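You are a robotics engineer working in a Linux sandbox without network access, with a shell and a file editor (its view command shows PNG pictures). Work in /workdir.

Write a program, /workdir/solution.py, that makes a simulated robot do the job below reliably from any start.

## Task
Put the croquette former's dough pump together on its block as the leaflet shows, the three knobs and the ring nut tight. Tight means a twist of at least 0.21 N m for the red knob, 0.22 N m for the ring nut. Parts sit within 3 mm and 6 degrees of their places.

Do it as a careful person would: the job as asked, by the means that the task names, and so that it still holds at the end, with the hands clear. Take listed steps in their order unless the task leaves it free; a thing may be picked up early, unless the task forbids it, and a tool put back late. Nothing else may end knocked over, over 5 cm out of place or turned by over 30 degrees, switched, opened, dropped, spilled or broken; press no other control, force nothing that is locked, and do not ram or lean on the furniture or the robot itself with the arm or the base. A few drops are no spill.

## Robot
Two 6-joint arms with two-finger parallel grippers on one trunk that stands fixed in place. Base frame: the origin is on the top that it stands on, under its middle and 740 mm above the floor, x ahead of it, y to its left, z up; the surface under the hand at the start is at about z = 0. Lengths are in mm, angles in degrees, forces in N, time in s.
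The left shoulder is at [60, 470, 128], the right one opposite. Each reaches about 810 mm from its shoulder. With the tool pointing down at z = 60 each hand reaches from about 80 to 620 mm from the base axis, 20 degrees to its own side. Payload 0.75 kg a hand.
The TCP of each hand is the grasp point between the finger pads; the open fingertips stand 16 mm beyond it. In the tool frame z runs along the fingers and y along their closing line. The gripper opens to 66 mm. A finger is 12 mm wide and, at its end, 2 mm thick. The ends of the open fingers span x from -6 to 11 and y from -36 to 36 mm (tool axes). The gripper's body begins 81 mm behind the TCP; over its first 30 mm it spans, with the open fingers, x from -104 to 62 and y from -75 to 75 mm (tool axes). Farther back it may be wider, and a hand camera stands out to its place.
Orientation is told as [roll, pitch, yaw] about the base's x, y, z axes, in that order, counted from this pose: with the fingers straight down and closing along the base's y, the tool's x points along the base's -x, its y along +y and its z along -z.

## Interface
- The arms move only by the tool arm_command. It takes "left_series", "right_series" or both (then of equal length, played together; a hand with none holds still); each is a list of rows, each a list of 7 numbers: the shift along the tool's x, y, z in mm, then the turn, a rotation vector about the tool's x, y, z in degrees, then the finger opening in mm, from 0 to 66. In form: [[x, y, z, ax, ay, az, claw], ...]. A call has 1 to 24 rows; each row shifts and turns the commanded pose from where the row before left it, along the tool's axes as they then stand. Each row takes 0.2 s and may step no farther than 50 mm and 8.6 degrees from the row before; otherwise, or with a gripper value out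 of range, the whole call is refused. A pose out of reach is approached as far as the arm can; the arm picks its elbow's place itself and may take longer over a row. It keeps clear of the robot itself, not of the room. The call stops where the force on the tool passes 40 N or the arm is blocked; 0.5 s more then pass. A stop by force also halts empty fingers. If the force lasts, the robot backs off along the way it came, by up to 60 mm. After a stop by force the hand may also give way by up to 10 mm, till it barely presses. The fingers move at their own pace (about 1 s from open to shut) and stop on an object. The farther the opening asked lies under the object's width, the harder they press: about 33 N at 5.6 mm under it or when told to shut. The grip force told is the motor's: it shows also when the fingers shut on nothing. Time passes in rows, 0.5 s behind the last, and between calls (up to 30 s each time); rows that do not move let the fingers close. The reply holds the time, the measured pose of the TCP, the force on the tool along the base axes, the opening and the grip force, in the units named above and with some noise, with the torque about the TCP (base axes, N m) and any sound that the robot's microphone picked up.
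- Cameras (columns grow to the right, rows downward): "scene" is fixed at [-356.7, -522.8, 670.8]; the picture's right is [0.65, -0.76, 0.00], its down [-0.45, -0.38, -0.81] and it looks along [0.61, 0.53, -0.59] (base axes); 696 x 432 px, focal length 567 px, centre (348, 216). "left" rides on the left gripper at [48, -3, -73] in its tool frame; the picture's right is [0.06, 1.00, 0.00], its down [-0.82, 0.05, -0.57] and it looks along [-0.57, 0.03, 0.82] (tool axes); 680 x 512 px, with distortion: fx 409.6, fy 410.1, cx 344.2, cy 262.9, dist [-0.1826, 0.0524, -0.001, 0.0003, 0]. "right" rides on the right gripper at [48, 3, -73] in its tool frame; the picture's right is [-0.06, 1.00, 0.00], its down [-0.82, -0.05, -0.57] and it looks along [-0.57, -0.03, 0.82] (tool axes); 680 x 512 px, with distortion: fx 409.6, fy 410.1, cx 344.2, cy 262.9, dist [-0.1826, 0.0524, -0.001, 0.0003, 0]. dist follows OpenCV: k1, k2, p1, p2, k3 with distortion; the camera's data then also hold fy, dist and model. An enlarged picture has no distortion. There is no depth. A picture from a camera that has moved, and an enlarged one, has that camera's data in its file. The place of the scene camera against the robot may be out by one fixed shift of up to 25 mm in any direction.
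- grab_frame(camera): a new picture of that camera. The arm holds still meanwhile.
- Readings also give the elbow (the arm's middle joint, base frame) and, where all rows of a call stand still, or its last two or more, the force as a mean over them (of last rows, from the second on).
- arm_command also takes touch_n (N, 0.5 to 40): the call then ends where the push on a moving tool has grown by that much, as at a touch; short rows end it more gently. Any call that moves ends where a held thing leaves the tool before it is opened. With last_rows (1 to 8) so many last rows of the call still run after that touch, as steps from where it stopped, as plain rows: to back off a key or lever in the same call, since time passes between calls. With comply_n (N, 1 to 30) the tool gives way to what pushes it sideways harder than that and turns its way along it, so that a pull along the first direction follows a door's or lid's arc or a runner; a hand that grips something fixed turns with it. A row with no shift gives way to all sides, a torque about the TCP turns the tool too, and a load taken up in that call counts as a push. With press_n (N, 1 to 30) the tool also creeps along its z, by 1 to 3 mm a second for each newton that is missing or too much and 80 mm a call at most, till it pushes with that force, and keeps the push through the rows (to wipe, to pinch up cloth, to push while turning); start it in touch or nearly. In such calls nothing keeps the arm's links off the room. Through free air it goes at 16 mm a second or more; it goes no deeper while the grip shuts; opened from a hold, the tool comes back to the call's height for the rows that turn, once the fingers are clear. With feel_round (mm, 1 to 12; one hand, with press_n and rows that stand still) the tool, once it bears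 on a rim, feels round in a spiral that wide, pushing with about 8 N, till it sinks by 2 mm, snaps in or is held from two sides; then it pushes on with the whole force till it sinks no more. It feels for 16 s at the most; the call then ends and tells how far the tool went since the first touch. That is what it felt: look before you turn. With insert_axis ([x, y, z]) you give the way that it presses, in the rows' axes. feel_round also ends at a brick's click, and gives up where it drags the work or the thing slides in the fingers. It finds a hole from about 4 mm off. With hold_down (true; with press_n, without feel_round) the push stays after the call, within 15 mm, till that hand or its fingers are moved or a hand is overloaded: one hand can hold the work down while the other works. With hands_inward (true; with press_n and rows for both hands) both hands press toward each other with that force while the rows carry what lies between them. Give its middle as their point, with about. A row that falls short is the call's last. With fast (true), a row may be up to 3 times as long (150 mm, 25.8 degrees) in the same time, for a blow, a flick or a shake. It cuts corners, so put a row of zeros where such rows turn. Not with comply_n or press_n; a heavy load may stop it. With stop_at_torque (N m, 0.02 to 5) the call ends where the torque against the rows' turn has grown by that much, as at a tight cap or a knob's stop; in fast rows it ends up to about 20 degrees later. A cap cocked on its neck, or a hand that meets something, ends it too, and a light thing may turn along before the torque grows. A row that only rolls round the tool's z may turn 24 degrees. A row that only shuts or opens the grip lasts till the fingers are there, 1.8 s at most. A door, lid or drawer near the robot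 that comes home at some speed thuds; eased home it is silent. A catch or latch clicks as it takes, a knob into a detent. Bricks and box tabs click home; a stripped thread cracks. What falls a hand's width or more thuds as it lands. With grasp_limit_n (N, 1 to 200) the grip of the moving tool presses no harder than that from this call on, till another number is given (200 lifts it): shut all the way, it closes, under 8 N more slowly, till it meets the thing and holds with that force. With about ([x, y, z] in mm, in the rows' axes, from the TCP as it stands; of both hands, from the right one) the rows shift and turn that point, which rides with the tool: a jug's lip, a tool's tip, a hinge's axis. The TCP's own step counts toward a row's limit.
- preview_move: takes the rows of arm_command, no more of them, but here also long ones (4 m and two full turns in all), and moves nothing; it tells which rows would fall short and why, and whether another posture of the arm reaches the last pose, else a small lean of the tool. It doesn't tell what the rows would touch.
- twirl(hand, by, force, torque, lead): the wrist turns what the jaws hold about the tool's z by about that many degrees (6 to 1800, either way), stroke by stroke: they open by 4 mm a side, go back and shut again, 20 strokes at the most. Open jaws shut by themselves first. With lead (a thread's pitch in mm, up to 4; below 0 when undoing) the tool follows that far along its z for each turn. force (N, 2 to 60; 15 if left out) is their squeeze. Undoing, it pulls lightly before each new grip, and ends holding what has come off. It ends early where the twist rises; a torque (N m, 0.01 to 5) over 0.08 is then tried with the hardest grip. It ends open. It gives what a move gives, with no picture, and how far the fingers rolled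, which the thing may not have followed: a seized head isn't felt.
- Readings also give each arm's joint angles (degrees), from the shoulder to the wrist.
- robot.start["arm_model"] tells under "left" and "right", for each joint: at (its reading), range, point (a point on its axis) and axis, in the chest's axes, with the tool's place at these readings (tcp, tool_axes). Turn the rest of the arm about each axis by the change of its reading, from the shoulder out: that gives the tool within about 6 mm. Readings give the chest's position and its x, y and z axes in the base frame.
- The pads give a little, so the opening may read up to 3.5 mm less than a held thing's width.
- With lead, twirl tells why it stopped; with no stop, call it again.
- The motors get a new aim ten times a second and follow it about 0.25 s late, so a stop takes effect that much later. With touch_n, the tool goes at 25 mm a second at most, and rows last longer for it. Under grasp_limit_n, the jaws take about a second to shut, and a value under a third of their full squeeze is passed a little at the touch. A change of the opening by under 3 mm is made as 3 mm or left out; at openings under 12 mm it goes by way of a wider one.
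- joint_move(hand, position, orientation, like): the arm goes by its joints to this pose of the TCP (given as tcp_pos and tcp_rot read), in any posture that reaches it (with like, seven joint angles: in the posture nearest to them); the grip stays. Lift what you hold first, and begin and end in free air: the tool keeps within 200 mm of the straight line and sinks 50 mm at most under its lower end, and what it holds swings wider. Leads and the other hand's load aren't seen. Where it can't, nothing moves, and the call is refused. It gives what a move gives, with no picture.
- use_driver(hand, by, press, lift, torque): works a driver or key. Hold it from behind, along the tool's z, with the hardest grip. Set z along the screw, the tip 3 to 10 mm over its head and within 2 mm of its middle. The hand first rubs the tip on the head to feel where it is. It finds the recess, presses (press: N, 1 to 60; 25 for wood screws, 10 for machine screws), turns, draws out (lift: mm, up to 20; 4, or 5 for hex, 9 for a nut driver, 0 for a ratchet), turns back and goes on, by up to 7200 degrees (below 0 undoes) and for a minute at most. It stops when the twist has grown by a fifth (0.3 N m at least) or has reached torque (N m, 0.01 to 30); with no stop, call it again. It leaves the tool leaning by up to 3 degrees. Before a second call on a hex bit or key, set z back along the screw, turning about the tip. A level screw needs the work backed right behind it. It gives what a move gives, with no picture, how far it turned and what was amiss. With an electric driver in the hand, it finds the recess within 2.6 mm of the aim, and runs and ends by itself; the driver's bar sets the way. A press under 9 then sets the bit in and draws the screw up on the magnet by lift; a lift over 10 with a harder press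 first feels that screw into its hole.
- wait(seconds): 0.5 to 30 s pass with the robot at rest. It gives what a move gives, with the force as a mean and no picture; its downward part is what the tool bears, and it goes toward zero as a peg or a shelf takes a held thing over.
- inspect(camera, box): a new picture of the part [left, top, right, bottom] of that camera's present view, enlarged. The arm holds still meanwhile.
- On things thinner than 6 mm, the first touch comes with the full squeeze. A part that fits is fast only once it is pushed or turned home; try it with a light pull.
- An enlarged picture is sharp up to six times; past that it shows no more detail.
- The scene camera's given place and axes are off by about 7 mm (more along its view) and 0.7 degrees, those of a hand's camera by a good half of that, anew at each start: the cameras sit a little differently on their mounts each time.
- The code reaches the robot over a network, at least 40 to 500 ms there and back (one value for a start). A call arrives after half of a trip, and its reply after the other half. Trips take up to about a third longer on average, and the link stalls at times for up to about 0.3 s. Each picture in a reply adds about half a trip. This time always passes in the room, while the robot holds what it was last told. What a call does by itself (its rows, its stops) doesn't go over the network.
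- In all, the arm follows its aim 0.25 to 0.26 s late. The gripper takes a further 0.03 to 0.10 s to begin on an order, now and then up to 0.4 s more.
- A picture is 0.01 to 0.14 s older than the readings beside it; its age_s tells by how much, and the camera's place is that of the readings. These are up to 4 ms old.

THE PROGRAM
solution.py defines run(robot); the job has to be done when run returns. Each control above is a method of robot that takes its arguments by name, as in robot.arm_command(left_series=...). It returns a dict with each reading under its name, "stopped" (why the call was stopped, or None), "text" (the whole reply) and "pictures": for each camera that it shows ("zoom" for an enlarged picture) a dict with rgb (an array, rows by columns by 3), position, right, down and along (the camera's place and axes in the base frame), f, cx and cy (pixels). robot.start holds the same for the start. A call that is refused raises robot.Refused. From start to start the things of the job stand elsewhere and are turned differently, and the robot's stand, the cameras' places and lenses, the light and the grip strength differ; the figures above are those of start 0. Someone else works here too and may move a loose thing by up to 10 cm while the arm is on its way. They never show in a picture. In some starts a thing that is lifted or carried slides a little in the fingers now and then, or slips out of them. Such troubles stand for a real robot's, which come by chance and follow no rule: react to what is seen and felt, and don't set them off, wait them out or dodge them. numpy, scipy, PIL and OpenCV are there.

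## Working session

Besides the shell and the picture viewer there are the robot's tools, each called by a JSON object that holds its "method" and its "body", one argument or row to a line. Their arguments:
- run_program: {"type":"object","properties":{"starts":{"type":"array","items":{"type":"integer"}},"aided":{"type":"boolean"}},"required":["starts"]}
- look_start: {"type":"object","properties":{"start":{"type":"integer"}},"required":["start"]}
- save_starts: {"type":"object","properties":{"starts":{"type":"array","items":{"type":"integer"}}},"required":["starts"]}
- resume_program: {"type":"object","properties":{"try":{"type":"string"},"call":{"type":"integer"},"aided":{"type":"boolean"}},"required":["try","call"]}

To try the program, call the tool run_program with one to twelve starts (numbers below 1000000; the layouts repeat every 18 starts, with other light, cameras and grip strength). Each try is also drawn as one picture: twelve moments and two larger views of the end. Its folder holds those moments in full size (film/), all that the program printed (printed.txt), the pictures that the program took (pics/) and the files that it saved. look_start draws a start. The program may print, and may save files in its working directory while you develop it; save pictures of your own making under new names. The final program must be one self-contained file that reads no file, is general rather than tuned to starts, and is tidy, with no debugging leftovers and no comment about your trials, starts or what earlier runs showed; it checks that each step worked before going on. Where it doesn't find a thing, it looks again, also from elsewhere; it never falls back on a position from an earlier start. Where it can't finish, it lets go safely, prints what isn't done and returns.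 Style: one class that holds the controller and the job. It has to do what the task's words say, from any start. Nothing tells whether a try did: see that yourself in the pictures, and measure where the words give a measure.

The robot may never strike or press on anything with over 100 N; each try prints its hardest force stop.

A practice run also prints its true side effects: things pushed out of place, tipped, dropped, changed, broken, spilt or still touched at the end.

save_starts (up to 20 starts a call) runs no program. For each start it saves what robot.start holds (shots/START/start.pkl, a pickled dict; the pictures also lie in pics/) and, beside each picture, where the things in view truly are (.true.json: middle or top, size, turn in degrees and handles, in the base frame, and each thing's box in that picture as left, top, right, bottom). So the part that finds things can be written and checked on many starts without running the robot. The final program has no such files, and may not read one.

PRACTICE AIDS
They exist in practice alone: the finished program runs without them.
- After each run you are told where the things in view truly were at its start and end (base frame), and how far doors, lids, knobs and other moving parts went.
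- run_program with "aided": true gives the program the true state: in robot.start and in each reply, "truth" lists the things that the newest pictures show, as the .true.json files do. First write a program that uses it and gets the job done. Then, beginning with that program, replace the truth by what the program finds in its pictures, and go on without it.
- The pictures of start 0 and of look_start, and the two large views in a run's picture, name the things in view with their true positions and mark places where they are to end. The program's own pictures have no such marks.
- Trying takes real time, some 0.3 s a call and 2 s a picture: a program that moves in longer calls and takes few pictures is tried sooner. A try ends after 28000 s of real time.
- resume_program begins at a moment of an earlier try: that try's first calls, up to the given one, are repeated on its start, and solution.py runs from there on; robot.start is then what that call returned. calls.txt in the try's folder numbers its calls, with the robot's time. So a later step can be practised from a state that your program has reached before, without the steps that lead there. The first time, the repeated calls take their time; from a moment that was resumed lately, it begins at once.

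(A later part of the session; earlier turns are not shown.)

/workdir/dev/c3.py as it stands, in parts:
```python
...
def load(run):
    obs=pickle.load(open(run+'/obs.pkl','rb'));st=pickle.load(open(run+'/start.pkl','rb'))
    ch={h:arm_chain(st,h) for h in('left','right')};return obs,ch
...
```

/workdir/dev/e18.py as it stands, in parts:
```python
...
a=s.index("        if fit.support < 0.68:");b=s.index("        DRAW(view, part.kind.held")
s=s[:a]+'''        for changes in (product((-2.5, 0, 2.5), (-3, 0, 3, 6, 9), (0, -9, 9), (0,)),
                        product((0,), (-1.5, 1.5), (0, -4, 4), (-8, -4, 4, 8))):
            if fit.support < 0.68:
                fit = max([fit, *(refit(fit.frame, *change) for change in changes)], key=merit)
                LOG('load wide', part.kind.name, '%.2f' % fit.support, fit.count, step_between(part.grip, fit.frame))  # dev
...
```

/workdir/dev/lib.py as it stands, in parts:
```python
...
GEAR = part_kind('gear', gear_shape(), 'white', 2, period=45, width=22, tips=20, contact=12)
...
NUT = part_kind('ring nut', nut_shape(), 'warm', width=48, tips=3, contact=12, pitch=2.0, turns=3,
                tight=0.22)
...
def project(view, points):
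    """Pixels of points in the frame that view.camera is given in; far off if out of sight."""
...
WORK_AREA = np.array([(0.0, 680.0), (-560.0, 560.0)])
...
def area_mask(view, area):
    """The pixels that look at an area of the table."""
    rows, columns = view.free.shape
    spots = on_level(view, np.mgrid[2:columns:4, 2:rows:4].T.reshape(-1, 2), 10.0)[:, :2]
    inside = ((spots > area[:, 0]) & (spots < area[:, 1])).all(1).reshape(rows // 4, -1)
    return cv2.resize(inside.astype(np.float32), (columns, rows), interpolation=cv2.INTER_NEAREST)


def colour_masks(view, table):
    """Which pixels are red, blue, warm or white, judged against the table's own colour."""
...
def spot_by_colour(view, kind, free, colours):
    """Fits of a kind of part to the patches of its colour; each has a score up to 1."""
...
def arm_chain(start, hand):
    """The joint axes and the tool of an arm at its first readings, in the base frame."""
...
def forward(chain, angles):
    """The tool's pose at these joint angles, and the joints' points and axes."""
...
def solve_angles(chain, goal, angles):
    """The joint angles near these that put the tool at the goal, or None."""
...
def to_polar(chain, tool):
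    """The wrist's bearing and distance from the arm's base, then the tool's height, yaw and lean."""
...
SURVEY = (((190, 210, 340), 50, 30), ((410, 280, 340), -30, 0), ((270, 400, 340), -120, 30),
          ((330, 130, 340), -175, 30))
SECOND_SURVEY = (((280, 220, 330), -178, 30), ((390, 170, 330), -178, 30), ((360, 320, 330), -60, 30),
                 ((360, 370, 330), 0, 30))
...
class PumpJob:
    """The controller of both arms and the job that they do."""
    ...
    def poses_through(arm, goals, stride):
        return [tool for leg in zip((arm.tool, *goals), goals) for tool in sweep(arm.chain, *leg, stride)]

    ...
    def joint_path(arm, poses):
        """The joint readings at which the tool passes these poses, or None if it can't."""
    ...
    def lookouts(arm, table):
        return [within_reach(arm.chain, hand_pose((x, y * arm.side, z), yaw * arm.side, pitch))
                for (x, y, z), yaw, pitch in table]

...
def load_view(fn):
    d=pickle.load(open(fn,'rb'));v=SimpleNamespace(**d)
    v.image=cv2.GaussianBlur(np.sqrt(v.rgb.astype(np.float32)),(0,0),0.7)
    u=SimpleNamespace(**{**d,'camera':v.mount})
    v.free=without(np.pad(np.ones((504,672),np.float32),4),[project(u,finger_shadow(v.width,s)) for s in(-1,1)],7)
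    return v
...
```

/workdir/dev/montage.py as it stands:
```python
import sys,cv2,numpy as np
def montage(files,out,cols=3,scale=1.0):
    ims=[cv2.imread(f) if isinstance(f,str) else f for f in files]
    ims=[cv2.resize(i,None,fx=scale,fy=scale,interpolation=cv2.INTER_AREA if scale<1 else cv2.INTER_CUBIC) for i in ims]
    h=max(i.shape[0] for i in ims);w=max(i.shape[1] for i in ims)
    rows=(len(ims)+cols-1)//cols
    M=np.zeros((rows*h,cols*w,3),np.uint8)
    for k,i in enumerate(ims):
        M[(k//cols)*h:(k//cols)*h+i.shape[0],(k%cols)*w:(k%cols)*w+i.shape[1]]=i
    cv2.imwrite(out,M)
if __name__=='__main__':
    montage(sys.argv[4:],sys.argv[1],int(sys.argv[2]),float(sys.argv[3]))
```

```bash
cd /workdir; cat src/70_hand.py src/80_job.py src/90_run.py; cat dev/hooks.py dev/whole.py dev/dbg.py
```

```text
    # ------------------------------------------------------------ handling a part

    def examine(self, part, view):
        """Measures a loose part in a close view, and strikes it off if it is not there."""
        shape, start = part.kind.shape, part.frame
        doubt, reaches = (4, 4, 0.2, 0.25, 0.25, 8), (14, 9, 5, 3, 2, 2)
        if part.hole is not None:
            holder = self.loose(HOLDER)[0]
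            self.examine(holder, view)
            shape, start = part.kind.showing, holder.frame @ pose(part.hole)
            doubt, reaches = (1, 1, 0.5, 0.3, 0.3, 1), (4, 3, 2)
        fit = fit_shape(view, shape, start, doubt, reaches)
        LOG('examine', part.kind.name, '%.2f' % fit.support, fit.count, step_between(start, fit.frame))  # dev
        DRAW(view, shape, fit.frame)  # dev
        CHECK(self, part.kind, fit.frame)  # dev
        if fit.support < 0.45:
            self.forget(part, 'is not where it was')
        part.frame = fit.frame

    def pick(self, option):
        arm, part, kind = option.arm, option.part, option.part.kind
        arm.opening = min(WIDEST, kind.width + 16)
        self.travel(arm, self.hover_over(arm, kind, grasp_pose(kind, part.frame, option.yaw, option.pitch)))
        self.examine(part, self.look(arm))
        grasp = grasp_pose(kind, part.frame, option.yaw, option.pitch)
        self.move(arm, grasp @ pose((0, 0, -3)), stride=12)
        self.settle(arm, grasp)
        if kind is SEAL:
            self.move(arm, lifted(grasp, -PRESS), stride=2, free=False)
        grip = inv(arm.tool) @ part.frame
        if not kind.period:
            grip = grip @ upright((0, 0, 0), yaw_of(arm.tool) - yaw_of(part.frame))
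        self.set_fingers(arm, 0, grasp_limit_n=kind.squeeze)
        if not kind.width - 6 < arm.width < kind.width + 3:
            raise Setback(f'the fingers missed the {kind.name}')
        grip[1, 3] = 0
        if part.hole is not None or part.frame[2, 3] < 2:
            part.origin = new_place(part.frame, 10 if part.hole is None else 21, kind is COVER, hole=part.hole)
        arm.held, part.grip, part.hole = part, grip, None
        self.move(arm, within_reach(arm.chain, lifted(arm.tool, 22), 1), stride=8)

    def measure_load(self, arm, view):
        """Measures how the part sits in the fingers, where it may have slid or swung."""
        part, close = arm.held, seen_from(view, arm.tool)
        doubt = (1.5, 0.6, 0.3, 0.5, 0.5, 1) if part.kind is SEAL else (1.5, 0.6, 1.0, 0.6, 1.2, 3)

        def refit(grip, across, slide, swing, spin):
            pads = pose((2.5, 0, FINGERTIPS - part.kind.contact / 2))
            shift = pose((across, 0, 0) - slide * arm.tool[2, :3], turn((0, swing, 0)))
            start = pads @ shift @ inv(pads) @ grip @ upright((0, 0, 0), spin * bool(part.kind.period))
            return fit_shape(close, part.kind.held, start, doubt, (6, 4, 3, 2, 2))

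        def merit(fit):
            change = step_between(part.grip, fit.frame)
            return fit.support - 0.012 * norm(change[:3]) - 0.012 * norm(change[3:5])

        fit = fit_shape(close, part.kind.held, part.grip, doubt, (9, 6, 4, 3, 2, 2))
        LOG('load', part.kind.name, '%.2f' % fit.support, fit.count, step_between(part.grip, fit.frame))  # dev
        for changes in (product((-2.5, 0, 2.5), (-3, 0, 3, 6, 9), (0, -9, 9), (0,)),
                        product((0,), (-1.5, 1.5), (0, -4, 4), (-8, -4, 4, 8))):
            if fit.support < 0.68:
                fit = max([fit, *(refit(fit.frame, *change) for change in changes)], key=merit)
                LOG('load wide', part.kind.name, '%.2f' % fit.support, fit.count, step_between(part.grip, fit.frame))  # dev
        DRAW(view, part.kind.held, arm.tool @ fit.frame)  # dev
        CHECK(self, part.kind, arm.tool @ fit.frame)  # dev
        if fit.support > 0.3:
            part.grip = fit.frame
        return fit.support > 0.42

    def block_seen(self, arm, view):
        """The block's pose as this view has it, which takes in what the calibration misses here."""
        hidden = outlines_of(view, arm.held.kind.shape, arm.tool @ arm.held.grip)
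        hidden += [outline for part in self.parts if part.home
                   for outline in outlines_of(view, part.kind.showing, part.frame)]
        free = without(view.free, hidden, 3)
        fit = fit_shape(view, BLOCK, self.block, (1, 1, 0.8, 0.2, 0.2, 0.3), (5, 3, 2, 2), free)
        LOG('block here', '%.2f' % fit.support, fit.count, step_between(self.block, fit.frame))  # dev
        DRAW(view, BLOCK, fit.frame, free)  # dev
        return fit.frame if fit.support > 0.5 and fit.count > 30 else self.block

    @staticmethod
    def holding_at(arm, frame, keyed, yaw):
        """The tool pose that has the held part at frame, with the hand turned near to yaw."""
        period, grip = arm.held.kind.period, arm.held.grip
        spin = wrap(yaw - yaw_of(frame @ inv(grip)))
        if keyed:
            spin = period * np.round(spin / period)
        return frame @ upright((0, 0, 0), spin) @ inv(grip)

    def line_up(self, arm, place, yaw, aside):
        """Brings the held part just over a place; gives the tool pose that has it seated."""
        seated = self.holding_at(arm, place.frame, place.keyed, yaw)
        for _ in range(3):
            self.settle(arm, lifted(seated, place.rise + 2), arm.held.grip[:3, 3], 2.5)
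            view = self.look(arm)
            if not self.measure_load(arm, view) and place.step:
                raise Setback(f'the {arm.held.kind.name} sits badly in the fingers')
            frame = self.block_seen(arm, view) @ inv(self.block) @ place.frame if place.step else place.frame
            seated = self.holding_at(arm, frame, place.keyed, yaw) @ pose((*aside, 0))
            miss = step_between(lifted(seated, place.rise) @ arm.held.grip, arm.tool @ arm.held.grip)
            LOG('miss', miss)  # dev
            if norm(miss[:2]) < 3 and norm(miss[3:]) < 3:
                break
        self.settle(arm, lifted(seated, place.rise - 1), arm.held.grip[:3, 3], 0.7)
        return seated

    def lower(self, arm, seated, rise):
        """Lowers the held part in stages, so as not to lean on it if it catches; True if it goes home."""
        foot = arm.held.grip[:3, 3]
        for height in np.linspace(rise, -PRESS, int(rise / 10) + 2)[1:]:
            self.move(arm, lifted(seated, height), stride=3, free=False)
            to_go = apply(arm.tool, foot)[2] - apply(seated, foot)[2]
            LOG('to go %.1f of %.1f' % (to_go, height), (apply(arm.tool, foot) - apply(seated, foot))[:2])  # dev
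            if to_go > max(6, height + 5):
                return False
        return True

    def put(self, arm, place, yaw):
        """Seats the held part at a place, aiming a little aside each time that it catches."""
        seated = self.holding_at(arm, place.frame, place.keyed, yaw)
        self.travel(arm, lifted(seated, place.rise + 6))
        for aside in ((0, 0), (0, 0), (1, 0), (-1, 0), (0, 1), (0, -1)):
            seated = self.line_up(arm, place, yaw, aside)
            if self.lower(arm, seated, place.rise) or (place.step is None and place.hole is None):
                return seated
            LOG('CAUGHT')  # dev
            self.move(arm, lifted(seated, place.rise + 4), stride=8)
        raise Setback(f'the {arm.held.kind.name} does not go into its place')

    def let_go(self, arm, kind):
        """Opens the fingers and lifts them clear of the part."""
        part, arm.held = arm.held, None
        if part:
            part.frame = arm.tool @ part.grip
        self.set_fingers(arm, kind.width + 10)
        clear = max(32, kind.shape.height - kind.tips + 12)
        self.move(arm, within_reach(arm.chain, lifted(arm.tool, clear), 3), stride=15)

    def set_down(self, arm, place, yaw):
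        """Stands the held part on the table, or in the shaft block."""
        part = arm.held
        self.put(arm, place, yaw)
        self.let_go(arm, part.kind)
        part.frame, part.hole = pose(place.frame[:3, 3], turn((0, 0, yaw_of(part.frame)))), place.hole

    def height_in_pump(self, arm, part, place):
        """Looks at a part that was let go at a place; gives its foot's height over where it is to end."""
        kind, step, view = part.kind, place.step, self.look(arm)
        final = lifted(place.frame, step.final - step.release)
        if kind is SEAL:
            CHECK(self, kind, final)  # dev
            if colour_share(view, kind, final) < 0.1:
                self.forget(part, 'is not in its place')
            part.frame = final
            return 0.0
        turns = (0,) if kind.period in (0, 360) else np.arange(0, kind.period, 15)
        starts = [lifted(final, height) @ upright((0, 0, 0), spin)
                  for height in np.arange(0, step.entry - step.final + 4, 4) for spin in turns]
        fit = best_fit(view, kind.showing, starts, (1.5, 1.5, 2, 1, 1, 6), (8, 5, 3, 2))
        LOG('in pump', kind.name, '%.2f' % fit.support, fit.count, step_between(final, fit.frame))  # dev
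        DRAW(view, kind.showing, fit.frame)  # dev
        CHECK(self, kind, fit.frame)  # dev
        if fit.support < 0.45:
            self.forget(part, 'is not in its place')
        part.frame = fit.frame
        if norm(fit.frame[:2, 3] - final[:2, 3]) > 3 or tilt_of(fit.frame) > 5:
            return np.inf
        return fit.frame[2, 3] - final[2, 3]

    # ------------------------------------------------------------ screwing

    def start_thread(self, arm, seated):
        """Turns the held part about its own axis, bearing on it, so that its thread takes."""
        part = arm.held
        part.turned = min(150, STROKE[1] - arm.roll)
        turning = [lifted(seated, -PRESS) @ part.grip @ upright((0, 0, 0), -spin) @ inv(part.grip)
                   for spin in np.linspace(0, part.turned, 7)[1:]]
        self.move(arm, *turning, free=False)

    @staticmethod
    def screwing_pose(arm, part):
        """The tool pose, turned as the hand is now, that grips a part as far down as it has run."""
        step = part.home.step
        height = max(step.final, step.release - part.kind.pitch * part.turned / 360)
        return grasp_pose(part.kind, pose((*part.home.frame[:2, 3], height)), yaw_of(arm.tool), 0)

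    def regrip(self, arm, part, squeeze, within):
        """Opens, turns the wrist back by whole lobes of a knob and grips again, on the part's axis."""
        if arm.opening == 0:
            self.set_fingers(arm, part.kind.width + 10)
        self.settle(arm, self.screwing_pose(arm, part), within=2.0)
        self.roll(arm, -60 * np.floor((arm.roll - STROKE[0]) / 60))
        self.settle(arm, self.screwing_pose(arm, part), within=within)
        self.set_fingers(arm, 0, grasp_limit_n=squeeze)
        if not part.kind.width - 6 < arm.width < part.kind.width + 4:
            raise Setback(f'the fingers missed the {part.kind.name}')

    def screw(self, arm, part, angle, **options):
        before = arm.roll
        arrived = self.roll(arm, angle, **options)
        part.turned += arm.roll - before
        return arrived

    def tighten(self, arm, part, twist):
        """Turns on in small steps with the full grip; True once the wrist bears that twist."""
        self.regrip(arm, part, FULL_GRIP, 1.0)
        under_load = 0
        while arm.roll < STROKE[1] and under_load < 12:
            self.screw(arm, part, 3.5 if arm.twist > 0.16 else 10, pause=2)
            under_load += arm.twist > 0.22
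            if arm.twist > twist:
                return True
        return False

    def run_down(self, arm, part):
        """Screws a part down in quick strokes, and slowly near its seat; True if it gets tight."""
        near_seat = 360 * part.kind.turns - 45
        for _ in range(part.kind.turns + 4):
            if part.turned > near_seat - 20:
                break
            self.regrip(arm, part, 11, 1.6)
            angle = min(near_seat - part.turned, STROKE[1] - arm.roll)
            if not self.screw(arm, part, angle, stop_at_torque=0.12) and self.tighten(arm, part, part.kind.tight + 0.21):
                return True
        return any(self.tighten(arm, part, part.kind.tight + margin) for margin in (0.21, 0.21, 0.18, 0.15))

    def screw_home(self, part):
        """Screws a started part down and tight, and checks that it has come down all the way."""
        kind, place, arm = part.kind, part.home, part.home.arm
        self.make_room(arm)
        arm.opening = kind.width + 10
        grasp = self.screwing_pose(arm, part)
        if norm(grasp[:2, 3] - arm.tool[:2, 3]) > 4:
            self.travel(arm, lifted(grasp, 32))
        self.move(arm, grasp, stride=12)
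        tight = self.run_down(arm, part)
        LOG('RUN DOWN', kind.name, tight, part.turned, arm.twist)  # dev
        self.let_go(arm, kind)
        height = self.height_in_pump(arm, part, place)
        part.done = tight and height < 3
        if not part.done:
            part.turned = 360 * (place.step.release - place.step.final - height) / kind.pitch
            if part.turned < 360:
                part.home = None
            raise Setback(f'the {kind.name} did not screw down')

    # ------------------------------------------------------------ the job

    def open_places(self, step):
        """The places of a step that have no part yet."""
        fitted = [part for part in self.parts if part.kind is step.kind and part.home]
        meshing = step.kind is GEAR and bool(fitted)
        yaw = GEAR.period / 2 - yaw_of(inv(self.block) @ fitted[0].frame) if meshing else 0
        return [new_place(self.block @ upright((*spot, step.release), yaw), step.entry - step.release + 5,
                          meshing or step.kind is COVER, step, index)
                for index, spot in enumerate(step.spots) if all(part.home.index != index for part in fitted)]

    def fit_part(self, steps):
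        """Takes one part to its place in the pump, or on its way there, and checks that it sits."""
        step, kind = steps[0], steps[0].kind
        if not self.loose(kind):
            self.search(HOLDER if kind is SHAFT else kind)
            if not self.loose(kind):
                raise Setback(f'no {kind.name} was found')
        option = self.plan(steps)
        arm, part, place = option.arm, option.part, option.place
        self.pick(option)
        if place.step is None:
            self.set_down(arm, place, option.end_yaw)
            return
        seated = self.put(arm, place, option.end_yaw)
        if kind.pitch:
            self.start_thread(arm, seated)
        self.let_go(arm, kind)
        allowed = 3.5 + (step.release - step.final if kind.pitch else 0)
        if self.height_in_pump(arm, part, place) > allowed:
            raise Setback(f'the {kind.name} does not sit right')
        part.home, part.done, place.arm = place, not kind.pitch, arm

    def free_hands(self):
        """Puts back what a hand holds, and opens fingers that are shut."""
        for arm in self.arms:
            if arm.held:
                self.set_down(arm, arm.held.origin, yaw_of(arm.tool))
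            elif arm.opening == 0:
                self.set_fingers(arm, arm.width + 12)

    def unfinished(self, step):
        return len(step.spots) - sum(part.done for part in self.parts if part.kind is step.kind)

    def do_step(self, steps):
        """Does the first of the steps that remain."""
        step = steps[0]
        for _ in range(3 * len(step.spots) + PATIENCE):
            started = [part for part in self.parts if part.home and not part.done]
            try:
                self.free_hands()
                if started:
                    self.screw_home(started[0])
                else:
                    self.fit_part(steps)
            except Setback as setback:
                print(f'Setback: {setback}.')
                LOG('SETBACK', setback)  # dev
            STATE(self, step.kind.name)  # dev
            if not self.unfinished(step):
                return
        raise Setback(f'the {step.kind.name} could not be fitted')

    def stand_back(self):
        """Leaves both hands empty and clear of the work."""
        for action in (self.free_hands, *(partial(self.park, arm) for arm in self.arms)):
            try:
                action()
            except (Setback, self.robot.Refused) as trouble:
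                print(f'Could not stand back: {trouble}.')

    def work(self):
        try:
            self.survey()
            STATE(self, 'survey')  # dev
            for number in range(len(STEPS)):
                self.do_step(STEPS[number:])
        except (Setback, self.robot.Refused) as trouble:
            print(f'Stopped: {trouble}.')
        self.stand_back()
        left = [f'{self.unfinished(step)} x {step.kind.name}' for step in STEPS if self.unfinished(step)]
        print(f'Not done: {", ".join(left)}.' if left else 'The pump is put together.')


def run(robot):
    PumpJob(robot).work()

import pickle,sys,os,time,traceback
np.set_printoptions(precision=2,suppress=True,linewidth=250)
OUT=[None];NPIC=[0];CALLS=[0];LAST={}
def LOG(*a):
    if OUT[0] is None: OUT[0]=open('out.txt','w')
    print('[%d %.0fs]'%(CALLS[0],LAST.get('t',0)),*a,file=OUT[0],flush=True)
def SAVE(job,view):
    NPIC[0]+=1;a=view.arm
    d={k:v for k,v in vars(view).items() if k not in('arm','image','free')}
    d.update(hand=a.name,width=a.width,tool=a.tool,mount=a.mount,offsets=a.offsets,block=job.block,truth=LAST.get('truth'),held=getattr(a.held,'grip',None),heldkind=getattr(getattr(a.held,'kind',None),'name',None))
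    pickle.dump(d,open('v%03d.pkl'%NPIC[0],'wb'));view.number=NPIC[0];LOG('picture',NPIC[0],a.name,'grain %.3f'%view.grain,*[('TIPPED',t['name'],t['centre'],t['tilt'],t['yaw']) for t in LAST.get('truth') or [] if t.get('tilt',0)>15 and t['name']!='leaflet'])
class Spy:
    def __init__(s,robot): s.r=robot;s.start=robot.start;s.Refused=robot.Refused;LAST['truth']=robot.start.get('truth')
    def __getattr__(s,name):
        f=getattr(s.r,name)
        def g(**k):
            CALLS[0]+=1;r=f(**k)
            for key in('t','truth'):
                if key in r and (key=='truth' or r[key]): LAST[key]=r[key]
            if name=='grab_frame' and 'truth' in r: ALLTRUTH.append(r['truth'])
            if name not in('arm_command','grab_frame'): LOG(name,{a:b for a,b in k.items() if 'series' not in a},' | '.join(l for l in r['text'].split('\n') if not any(w in l for w in('joint','elbow','chest','tcp_rot')) and not l.startswith({'left':'right','right':'left'}.get(k.get('hand'),'@')))[:900])
            elif name=='arm_command' and any(w in r['text'].lower() for w in('sound','heard','click','thud','crack')): LOG('SOUND',r['text'][:900].replace('\n',' | '))
            return r
        return g
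DRAWN={}
def DRAW(view,shape,frame,free=None):
    n=view.number
    if n not in DRAWN: DRAWN.clear();DRAWN[n]=[cv2.resize(np.ascontiguousarray(view.rgb[...,::-1]),None,fx=1.5,fy=1.5,interpolation=cv2.INTER_CUBIC),0]
    im,k=DRAWN[n];DRAWN[n][1]+=1
    for u in edge_pixels(view,shape,frame,view.free if free is None else free)[1]: cv2.circle(im,tuple(np.round(((u+.5)*1.5-.5)*16).astype(int)),8,[(0,255,0),(255,0,255),(255,255,0),(0,128,255)][k%4],-1,cv2.LINE_AA,4)
    cv2.imwrite('o%03d.jpg'%n,im,[1,90])
TN={'gear':'pump gear','filling tube':'filling tube','seal':'nozzle seal','nozzle':'dough nozzle','knob':'red knob','ring nut':'ring nut','shaft block':'shaft block','cover':'pump cover','shaft':'gear shaft'}
def middle(kind,frame): return apply(frame,(44.5 if kind is COVER else 0,0,kind.shape.height/2))
def GAUGE(job):
    T=[t for ts in ALLTRUTH for t in ts];A=[];B=[]
    for p in job.parts:
        c=[np.array(t['centre']) for t in T if t['name']==TN[p.kind.name]]
        if c:
            m=middle(p.kind,p.frame);b=min(c,key=lambda c:norm(c-m))
            if norm(b-m)<20: A.append(m[:2]);B.append(b[:2])
    if len(A)<3: job.gauge=np.eye(4);return
    A,B=np.array(A),np.array(B);a,b=A-A.mean(0),B-B.mean(0);th=np.degrees(np.arctan2((a[:,0]*b[:,1]-a[:,1]*b[:,0]).sum(),(a*b).sum()))
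    G=upright((0,0,0),th);G[:2,3]=B.mean(0)-G[:2,:2]@A.mean(0);job.gauge=G
    LOG('gauge',G[:2,3],th,'res',norm(A@G[:2,:2].T+G[:2,3]-B,axis=1),'true block',(G@job.block)[:2,3],yaw_of(G@job.block))
ALLTRUTH=[]
def CHECK(job,kind,frame):
    m=apply(job.gauge,middle(kind,frame));c=[t for t in LAST.get('truth') or [] if t['name']==TN[kind.name]]
    if c:
        t=min(c,key=lambda t:norm(t['centre']-m));LOG('  truth',kind.name,'in block',apply(inv(job.gauge@job.block),t['centre']),t['foot_top_z'],'yaw',t['yaw'],'tilt',t['tilt'],'est-true',m-t['centre'],'est tilt %.1f'%tilt_of(frame))
KINDS={k.name:k for k in(*ON_TABLE,SHAFT)}
class _P(pickle.Pickler):
    def persistent_id(s,o): return 'step%d'%[t is o for t in STEPS].index(True) if isinstance(o,Step) else next((n for n,k in KINDS.items() if o is k),None)
class _U(pickle.Unpickler):
    def persistent_load(s,n): return STEPS[int(n[4:])] if n.startswith('step') else KINDS[n]
def STATE(job,tag=''):
    with open('state%03d.pkl'%CALLS[0],'wb') as f: _P(f).dump({k:v for k,v in vars(job).items() if k!='robot'})
    LOG('STATE',CALLS[0],tag)
def RESUME(robot,fn):
    job=PumpJob.__new__(PumpJob);job.robot=Spy(robot);vars(job).update(_U(open(fn,'rb')).load());CALLS[0]=int(fn[-7:-4])
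    if 'left_tcp_pos' in robot.start: job.take_readings(robot.start)
    return job
MOVES=[]
def MOVED(arm,before,path,way,free,n):
    sag,play=sag_and_play(arm.chain,path[-1])
    MOVES.append(dict(arm=arm.name,before=before,goal=path[-1],end=arm.angles,way=way,free=free,n=n,sag=sag,play=play,friction=arm.friction,held=getattr(getattr(arm.held,'kind',None),'name',None),t=LAST.get('t'),call=CALLS[0]))
    if len(MOVES)%5==0: pickle.dump(MOVES,open('moves.pkl','wb'))
def run(robot):
    try: PumpJob(Spy(robot)).work()
    except Exception: LOG(traceback.format_exc());print('CRASH',traceback.format_exc()[-400:])
    pickle.dump(MOVES,open('moves.pkl','wb'))
import pickle,sys,glob,os
np.set_printoptions(precision=2,suppress=True,linewidth=170)
DIST=np.array([-0.1826,0.0524,-0.001,0.0003,0])
def read_pose(r,h): return pose(r[h+'_tcp_pos'],Rotation.from_euler('xyz',r[h+'_tcp_rot'],degrees=True).as_matrix()@FINGERS_DOWN)
def pic_pose(p): return pose(p['position'],Rotation.from_matrix(np.c_[p['right'],p['down'],p['along']]).as_matrix())
def simple_view(p,camera):
    image=cv2.GaussianBlur(np.sqrt(p['rgb'].astype(np.float32)),(0,0),0.7)
    dark=cv2.dilate(cv2.morphologyEx((image.mean(2)<5.8).astype(np.uint8),cv2.MORPH_OPEN,np.ones((21,21))),np.ones((15,15)))
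    free=(1-dark).astype(np.float32);free[:4]=free[-4:]=0;free[:,:4]=free[:,-4:]=0
    g=np.linalg.norm(image[:,2:]-image[:,:-2],axis=2)
    return SimpleNamespace(rgb=p['rgb'],image=image,free=free,camera=camera,grain=max(.03,np.median(g)*.7),focal=np.array([p['f'],p.get('fy',p['f'])]),centre=np.array([p['cx'],p['cy']])-.5,distortion=DIST if 'dist' in p else np.zeros(5))
def overlay(view,items,scale=1,free=None):
    im=cv2.resize(np.ascontiguousarray(view.rgb[...,::-1]),None,fx=scale,fy=scale,interpolation=cv2.INTER_CUBIC)
    for k,(shape,frame) in enumerate(items):
        _,px,_=edge_pixels(view,shape,frame,view.free if free is None else free)
        for u in px: cv2.circle(im,tuple(np.round(((u+.5)*scale-.5)*16).astype(int)),8,[(0,255,0),(255,0,255),(255,255,0),(0,128,255)][k%4],-1,cv2.LINE_AA,4)
    return im
def load_view(fn):
    d=pickle.load(open(fn,'rb'));v=SimpleNamespace(**d)
    v.image=cv2.GaussianBlur(np.sqrt(v.rgb.astype(np.float32)),(0,0),0.7)
    u=SimpleNamespace(**{**d,'camera':v.mount})
    v.free=without(np.pad(np.ones((504,672),np.float32),4),[project(u,finger_shadow(v.width,s)) for s in(-1,1)],7)
    return v
def load_run(run):
    c=pickle.load(open(run+'/calib.pkl','rb'));V=[load_view(f) for f in sorted(glob.glob(run+'/v*.pkl'))]
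    for v in V: v.arm=c['arms'][v.hand];v.camera=PumpJob.camera_at(v.arm,v.angles)
    return c,V
```

```bash
cd /workdir; ls runs | tail -8; cat dev/mask1.py; cat dev/showv.py; grep -n "spotted\|leaflet\|picture\|gauge" runs/018_start3/out.txt | head -60
```

```text
016_start5
017_start7
018_start0
018_start1
018_start13
018_start3
018_start5
018_start7
from lib import *
from montage import montage
ims=[]
for n in(1,3,4):
    v=load_view('/workdir/runs/018_start3/v%03d.pkl'%n);free=v.free*area_mask(v,WORK_AREA)
    m=colour_masks(v,free);im=v.rgb[...,::-1].copy()//2
    for k,c in(('white',(255,255,255)),('warm',(0,200,255)),('red',(0,0,255)),('blue',(255,0,0))): im[(m[k]*free)>0]=c
    ims.append(im)
montage(ims,'/workdir/view/a.png',3,.7)
import sys,pickle
from montage import montage
# showv.py cols scale run n1 n2 ... [run n1 ...]
ims=[];run=None
for a in sys.argv[3:]:
    if not a.isdigit(): run=a;continue
    ims.append(pickle.load(open('%s/v%03d.pkl'%(run,int(a)),'rb'))['rgb'][...,::-1].copy())
montage(ims,'/workdir/view/a.png',int(sys.argv[1]),float(sys.argv[2]))
3:[3 7s] picture 1 right grain 0.086
5:[5 11s] picture 2 right grain 0.057
7:[7 16s] picture 3 right grain 0.056
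9:[9 20s] picture 4 right grain 0.060
13:[11 24s] picture 5 right grain 0.056
17:[13 28s] picture 6 right grain 0.061
21:[15 32s] picture 7 right grain 0.056
25:[17 35s] picture 8 right grain 0.049
29:[19 39s] picture 9 right grain 0.040
34:[22 48s] picture 10 left grain 0.085
36:[24 52s] picture 11 left grain 0.076
38:[26 57s] picture 12 left grain 0.067
40:[28 61s] picture 13 left grain 0.076
44:[30 65s] picture 14 left grain 0.070
48:[32 69s] picture 15 left grain 0.076
52:[34 73s] picture 16 left grain 0.059
56:[36 76s] picture 17 left grain 0.064
60:[38 80s] picture 18 left grain 0.057
77:[38 80s] leaflet 68.524414 [520.  36.] 2.0
78:[38 80s] spotted cover [262.66 325.59] True
79:[38 80s] spotted shaft block [ 380.96 -132.52] True
80:[38 80s] spotted seal [460.98 -58.98] True
81:[38 80s] spotted knob [396.87  61.53] True
82:[38 80s] spotted knob [454.92  93.7 ] True
83:[38 80s] spotted knob [435.2  160.47] True
84:[38 80s] spotted filling tube [409.31 269.9 ] True
85:[38 80s] spotted nozzle [ 392.09 -294.52] True
86:[38 80s] spotted gear [ 479.8  -243.02] True
88:[41 105s] picture 19 left grain 0.070
90:[43 108s] picture 20 left grain 0.077
```

```bash
cd /workdir; cat dev/fake3.py; cat dev/cover1.py; cat dev/cover2.py; ls shots | head -30; ls shots/0
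```

```text
import sys,pickle,os,json,glob
sys.path.insert(0,'/workdir');os.makedirs('/tmp/fake',exist_ok=True);os.chdir('/tmp/fake')
import solution as S
from solution import *
class Fake:
    class Refused(Exception): pass
    def __init__(s,n):
        s.start=pickle.load(open(f'/workdir/shots/{n}/start.pkl','rb'));s.r=dict(s.start);s.ch={h:arm_chain(s.start,h) for h in('left','right')};s.t=0;s.hint=0;s.strokes=0;s.r['stopped']=None;s.r['text']=''
        s.q={h:np.array(s.r[h+'_joint angles'])[JOINTS] for h in s.ch};s.c={h:s.q[h]+sag_and_play(s.ch[h],s.q[h])[0] for h in s.ch}
    def arm_command(s,**k):
        s.r['stopped']=None
        for h in s.ch:
            rows=k.get(h+'_series',[]);assert len(rows)<=24
            for row in rows:
                assert norm(row[:3])<=50 and (norm(row[3:6])<=8.6 or (norm(row[:5])==0 and abs(row[5])<=24)),row
                c=solve_angles(s.ch[h],forward(s.ch[h],s.c[h])[0]@pose(row[:3],turn(row[3:6])),s.c[h]);assert c is not None,'IK'
                s.c[h]=c;sag,play=sag_and_play(s.ch[h],s.q[h])
                for _ in range(2): s.q[h]=np.clip(s.q[h],c-sag-play,c-sag+play);sag,play=sag_and_play(s.ch[h],s.q[h])
                s.r[h+'_gripper_width']=row[6] or s.hint;s.t+=.2
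            q=np.zeros(7);q[JOINTS]=s.q[h];T=forward(s.ch[h],s.q[h])[0]
            s.r[h+'_joint angles']=q;s.r[h+'_tcp_pos']=T[:3,3];s.r[h+'_tcp_rot']=Rotation.from_matrix(T[:3,:3]@FINGERS_DOWN).as_euler('xyz',degrees=True)
            s.r[h+"_wrist_torque"]=[0,0,0.5 if len(rows)==3 and abs(rows[0][5])>3 and np.random.rand()<.3 else 0.05]
            if 0:
                s.strokes=(s.strokes+1)%4
                if s.strokes==0: s.r['stopped']='torque';s.r[h+'_wrist_torque']=[0,0,.5]
        s.t+=.5;s.r['t']=s.t;return dict(s.r)
    def preview_move(s,**k): return dict(text='')
S.fit_shape=lambda view,shape,start,*a,**k:SimpleNamespace(frame=start,support=0.9-0.001*start[2,3],count=99)
S.colour_share=lambda *a:1;S.DRAW=S.CHECK=S.STATE=lambda *a:None;S.outlines_of=lambda *a:[]
class Job(PumpJob):
    def look(s,arm): return SimpleNamespace(camera=np.eye(4),free=np.ones((4,4)))
    def pick(s,o):
        s.robot.r.hint=o.part.kind.width;print('  ',o.part.kind.name,o.arm.name[0],'%.1f'%o.cost,o.pitch,'RELAY %s'%o.place.frame[:2,3] if o.place.step is None else '',end=';');super().pick(o)
    def screw_home(s,p): s.robot.r.hint=p.kind.width;super().screw_home(p)
    def survey(s):
        T={}
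        for f in glob.glob(f'/workdir/shots/{s.n}/**/*.true.json',recursive=True):
            d=json.load(open(f))
            for t in (d if isinstance(d,list) else d['things']): T[t['name'],*t['centre']]=t
        inv_={v:KINDS[k] for k,v in TN.items()}
        for t in T.values():
            if t['name']=='leaflet': s.leaflet=upright((*t['centre'][:2],0),t['yaw']+90)@pose((-96,0,0));continue
            k=inv_[t['name']]
            if k is SHAFT: continue
            F=upright((*t['centre'][:2],0),t['yaw']+90*(k is COVER))@pose((-44.5*(k is COVER),0,0));s.parts.append(new_part(k,F))
            if k is HOLDER: s.parts+=[new_part(SHAFT,F@pose(h),h) for h in HOLDER_HOLES]
        def room(b): return min(norm(apply(p.frame,p.kind.shape.rims[:,:3])[:,None,:2]-(BLOCK.rims[::5,:2]+b),axis=2).min() for p in s.parts)
        b=max([(307,3),(307,50),(257,50),(257,0)],key=room);s.block=upright((*b,0));print('start',s.n,b,[k.name for k in ON_TABLE if s.lacking(k)],end=':')
    def search(s,kind): pass
for n in map(int,sys.argv[1:]):
    f=Fake(n);j=Job(Spy(f));j.n=n;t0=time.time();j.work();print('   t',round(f.t),'cpu',round(time.time()-t0))
from lib import *
import json
v0=load_view('/workdir/runs/016_start3/v001.pkl')
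st=pickle.load(open('/workdir/shots/3/start.pkl','rb'))
job=PumpJob(SimpleNamespace(start=st))
P=[]
for n in range(18):
    T={}
    for f in glob.glob(f'/workdir/shots/{n}/**/*.true.json',recursive=True):
        d=json.load(open(f))
        for t in (d if isinstance(d,list) else d['things']): T[t['name'],*t['centre']]=t
    P+=[(t['centre'][:2]) for t in T.values() if t['name']!='leaflet']
P=np.array(P,float)
def seen(table,pts):
    n=np.zeros(len(pts))
    for arm in job.arms:
        v=load_view('/workdir/runs/016_start3/v001.pkl' if arm.name=='right' else '/workdir/runs/016_start2/v012.pkl')
        u=SimpleNamespace(**{**vars(v),'camera':arm.mount});v.free=without(np.pad(np.ones((504,672),np.float32),4),[project(u,finger_shadow(66,s)) for s in(-1,1)],7)
        for tool in job.lookouts(arm,table):
            v.camera=tool@arm.mount
            box=np.r_[ring(circle(25,corners=6),0),ring(circle(15,corners=6),40)]
            px=project(v,np.c_[pts,np.zeros(len(pts))][:,None]+box)
            n+=(sample(v.free,px)>.99).all(1)&(norm(pts-v.camera[:2,3],axis=1)<420)
    return n
if __name__=='__main__':
    xs=np.arange(20,660,30);ys=np.arange(510,-1,-30)
    G=np.array([(x,y) for y in ys for x in xs],float)
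    for tb in(SURVEY,SECOND_SURVEY):
        n=seen(tb,G).reshape(len(ys),-1).astype(int);H=np.histogram2d(np.abs(P[:,1]),P[:,0],[np.arange(-15,530,30),np.arange(5,670,30)])[0][::-1].astype(int)
        for y,r,h in zip(ys,n,H): print('%4d'%y,' '.join(map(str,r)),'   ',' '.join(str(min(9,k)) if k else '.' for k in h))
        print(np.bincount(seen(tb,P).astype(int)))
        for arm in job.arms: print([(job.joint_path(arm,job.poses_through(arm,[t],40)) is not None,round(to_polar(arm.chain,t)[3])) for t in job.lookouts(arm,tb)])
from cover1 import *
xs=np.arange(30,620,30);ys=np.arange(510,-1,-30)
G=np.array([(x,y) for y in ys for x in xs],float);ok=(norm(G-(60,470),axis=1)>125)&(norm(G,axis=1)>90)
arm=job.arms[0];v=load_view('/workdir/runs/016_start2/v012.pkl')
u=SimpleNamespace(**{**vars(v),'camera':arm.mount});v.free=without(np.pad(np.ones((504,672),np.float32),4),[project(u,finger_shadow(66,s)) for s in(-1,1)],7)
box=np.r_[ring(circle(25,corners=6),0),ring(circle(15,corners=6),40)]
def see(e):
    v.camera=job.lookouts(arm,[e])[0]@arm.mount
    f=lambda g:(sample(v.free,project(v,np.c_[g,np.zeros(len(g))][:,None]+box))>.99).all(1)&(norm(g-v.camera[:2,3],axis=1)<330)
    return f(G)*1.+f(G*(1,-1))
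C=[]
for x in range(200,421,40):
  for y in range(170,471,50):
    for yaw in range(-180,180,20):
      for p in(0,15,30):
        t=hand_pose((x,y,330),yaw,p)
        if abs(to_polar(arm.chain,t)[3])<140 and spare_reach(arm.chain,t).min()>15 and to_polar(arm.chain,t)[1]>170: C.append(((x,y,330),yaw,p))
S=np.array([see(e) for e in C]);base=sum(see(e) for e in SURVEY)
ch=[]
val=lambda n:((1-0.3**(base*.7+n))*ok).sum(-1)
for k in range(4): ch.append(int(val(S[ch].sum(0)+S).argmax()))
for it in range(3):
    for k in range(4): o=ch[:k]+ch[k+1:];ch[k]=int(val(S[o].sum(0)+S).argmax())
print([(C[i],round(to_polar(arm.chain,hand_pose(*C[i]))[3])) for i in ch])
for y,r,b in zip(ys,(S[ch].sum(0)).reshape(len(ys),-1).astype(int),base.reshape(len(ys),-1).astype(int)): print(y,*r,'   ',*b)
0
1
10
11
12
13
14
15
16
17
2
3
4
5
6
7
8
9
pics
start.pkl
```

```bash
cd /workdir/dev; cat > sp1.py <<'E'
from lib import *
from montage import montage
run='/workdir/runs/018_start3'
ims=[]
for n in range(1,10):
    v=load_view(run+'/v%03d.pkl'%n)
    last=load_view(run+'/v009.pkl')
    st=pickle.load(open('/workdir/shots/3/start.pkl','rb'));ch=arm_chain(st,'right')
    v.camera=forward(ch,v.angles+last.offsets)[0]@last.mount
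    free=v.free*area_mask(v,WORK_AREA)
    m=colour_masks(v,free)
    for kind in (GEAR,NUT):
        for f in spot_by_colour(v,kind,free,m): print(n,kind.name,f.frame[:2,3],'%.2f %.2f'%(f.support,f.score),f.count)
    if n in(1,3,4):
        p=project(v,np.array([201,-206,15.]));print(p)
        x,y=np.clip(p.astype(int),80,[600,432])
        im=v.rgb[...,::-1].copy();im2=im//2
        for k,c in(('white',(255,255,255)),('warm',(0,200,255)),('red',(0,0,255)),('blue',(255,0,0))): im2[(m[k]*free)>0]=c
        ims+=[cv2.resize(i[y-80:y+80,x-80:x+80],None,fx=2,fy=2) for i in(im,im2)]
montage(ims,'/workdir/view/a.png',6,1)
E
python3 sp1.py
```

```text
1 gear [ 478.25 -235.4 ] 0.85 0.55 451
1 gear [ 392.71 -289.75] 0.42 0.21 335
1 gear [ 199.99 -200.32] 0.46 0.33 320
[357.   251.63]
2 gear [ 476.79 -236.64] 0.79 0.73 592
2 gear [ 390.03 -288.74] 0.49 0.25 293
3 gear [ 197.99 -193.97] 0.57 0.34 449
3 gear [  77.21 -315.93] 0.40 0.32 321
[322.5  398.18]
4 gear [ 194.58 -199.88] 0.46 0.30 383
4 gear [ 477.26 -235.76] 0.86 0.65 714
[445.09 328.6 ]
7 gear [540.39 241.14] 0.42 0.23 261
7 gear [291.28  98.11] 0.20 0.11 139
7 gear [225.08 115.61] 0.16 0.10 84
7 gear [316.56 -18.17] 0.34 0.31 270
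8 gear [330.38  -1.54] 0.42 0.23 179
8 ring nut [614.25 250.12] 0.35 0.21 133
8 ring nut [ 371.23 -102.42] 0.23 0.14 98
9 gear [ 593.66 -101.45] 0.59 0.36 375
9 gear [327.72 -34.38] 0.42 0.32 303
9 ring nut [608.17 225.05] 0.32 0.20 123
```

View /workdir/view/a.png

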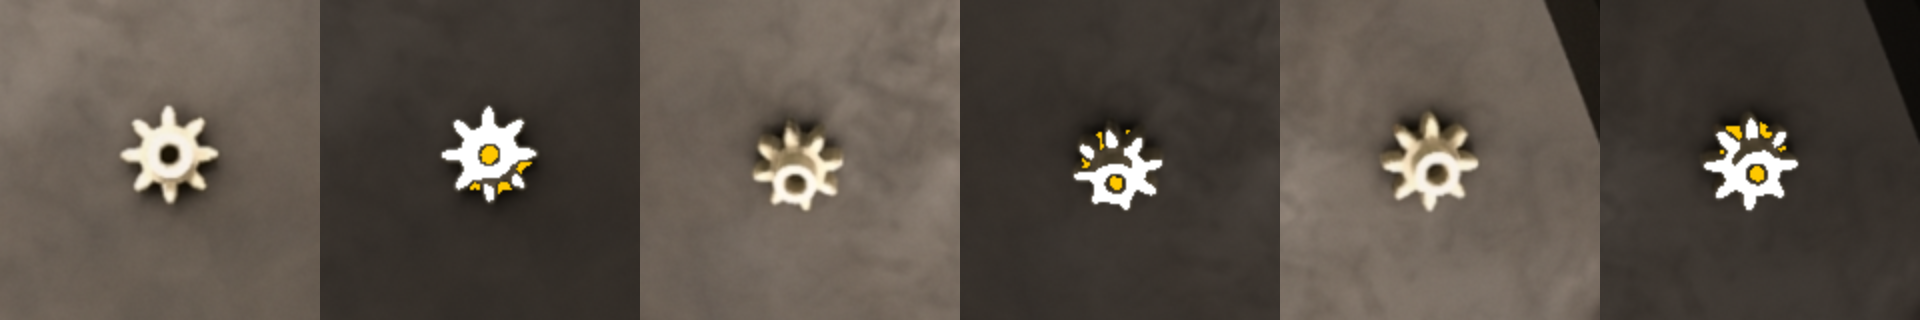

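```bash
cd /workdir; df -h . | tail -1; du -sh runs; du -sh runs/018_start0 runs/018_start0/*/; cd dev; python3 - <<'E'
from lib import *
st=pickle.load(open('/workdir/shots/3/start.pkl','rb'))
print(st['arm_model']['right'])
job=PumpJob(SimpleNamespace(start=st))
for arm in job.arms:
    for tb in (SURVEY,SECOND_SURVEY):
        for t in job.lookouts(arm,tb):
            p=job.joint_path(arm,job.poses_through(arm,[t],40))
            a=solve_angles(arm.chain,t,arm.angles)
            print(arm.name,t[:3,3],p is not None,to_polar(arm.chain,t),a)
E
```

```text
/dev/vda        252G  3.5G   78G   5% /
2.0G	runs
102M	runs/018_start0
{'at': [51.02, 11.63, 0.0, 73.81, 0.06, 95.87, 50.6], 'range': [[-175.0, 175.0], [-104.0, 70.0], [0.0, 0.0], [2.0, 178.0], [-175.0, 175.0], [-105.0, 126.0], [-175.0, 175.0]], 'point': [[60.0, -470.0, -48.0], [60.0, -470.0, 0.0], [60.0, -470.0, 0.0], [134.7, -377.7, 281.9], [260.2, -222.7, 297.8], [322.9, -145.2, 305.7], [321.3, -147.0, 201.0]], 'axis': [[0.0, 0.0, 1.0], [-0.7773, 0.6291, 0.0], [0.0, 0.0, 0.0], [-0.7773, 0.6291, 0.0], [0.6271, 0.7749, 0.0795], [-0.7774, 0.6291, 0.001], [-0.0151, -0.0171, -0.9997]], 'slides': [False, False, False, False, False, False, False], 'tcp': [319.9, -148.6, 106.0], 'tool_axes': [[-0.9999, -0.0064, 0.0145], [-0.0066, 0.9998, -0.017], [-0.0143, -0.0171, -0.9998]]}
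left [190. 210. 340.] True [-43.36 267.26 340.    93.36 -29.95  -1.76] [ 43.36 -15.33  89.87  30.7  101.68 100.69]
left [410. 280. 340.] True [-28.51 398.33 340.    -1.49  -0.     0.  ] [ 28.5   14.03  49.21   0.   116.82  -1.55]
left [270. 400. 340.] True [-44.38 223.79 340.   -75.62  29.06   7.45] [ 44.36 -23.22  96.6  -31.42 111.51 -86.2 ]
left [330. 130. 340.] True [ -63.95  388.05  340.   -111.05   28.    -10.78] [  63.95    8.74   62.29  -28.04   96.39 -117.41]
left [280. 220. 330.] True [ -64.64  280.42  330.   -113.36   27.54  -11.9 ] [  64.63  -13.34   89.98  -27.36   90.4  -116.78]
left [390. 170. 330.] True [ -52.82  380.79  330.   -125.18   24.52  -17.28] [  52.82    6.43   67.4   -24.17   87.94 -128.28]
left [360. 320. 330.] False [-34.07 422.39 330.   -25.93  13.12  26.98] [ 34.06  16.18  53.65 -18.43 136.14 -36.4 ]
left [360. 370. 330.] False [-14.05 412.28 330.    14.05  -7.28  29.1 ] [ 14.04  13.62  57.43  10.42 137.77  19.92]
right [ 190. -210.  340.] True [ 43.35 267.15 340.   -93.35  29.95  -1.75] [ 43.36 -15.35  89.91  30.69 101.67 100.67]
right [ 410. -280.  340.] True [ 28.49 398.38 340.     1.51  -0.     0.  ] [ 28.5   14.03  49.21   0.   116.81  -1.55]
right [ 270. -400.  340.] True [ 44.38 223.9  340.    75.62 -29.06   7.45] [ 44.39 -23.22  96.61 -31.41 111.52 -86.17]
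right [ 330. -130.  340.] True [ 63.96 388.13 340.   111.04 -28.   -10.77] [  63.97    8.73   62.32  -28.04   96.39 -117.39]
right [ 280. -220.  330.] True [ 64.66 280.5  330.   113.34 -27.54 -11.89] [  64.67  -13.35   90.    -27.36   90.41 -116.75]
right [ 390. -170.  330.] True [ 52.84 380.85 330.   125.16 -24.53 -17.28] [  52.85    6.42   67.43  -24.17   87.94 -128.25]
right [ 360. -320.  330.] False [ 34.06 422.47 330.    25.94 -13.12  26.98] [ 34.06  16.19  53.65 -18.42 136.14 -36.39]
right [ 360. -370.  330.] False [ 14.03 412.3  330.   -14.03   7.28  29.1 ] [ 14.04  13.62  57.45  10.41 137.76  19.9 ]
```

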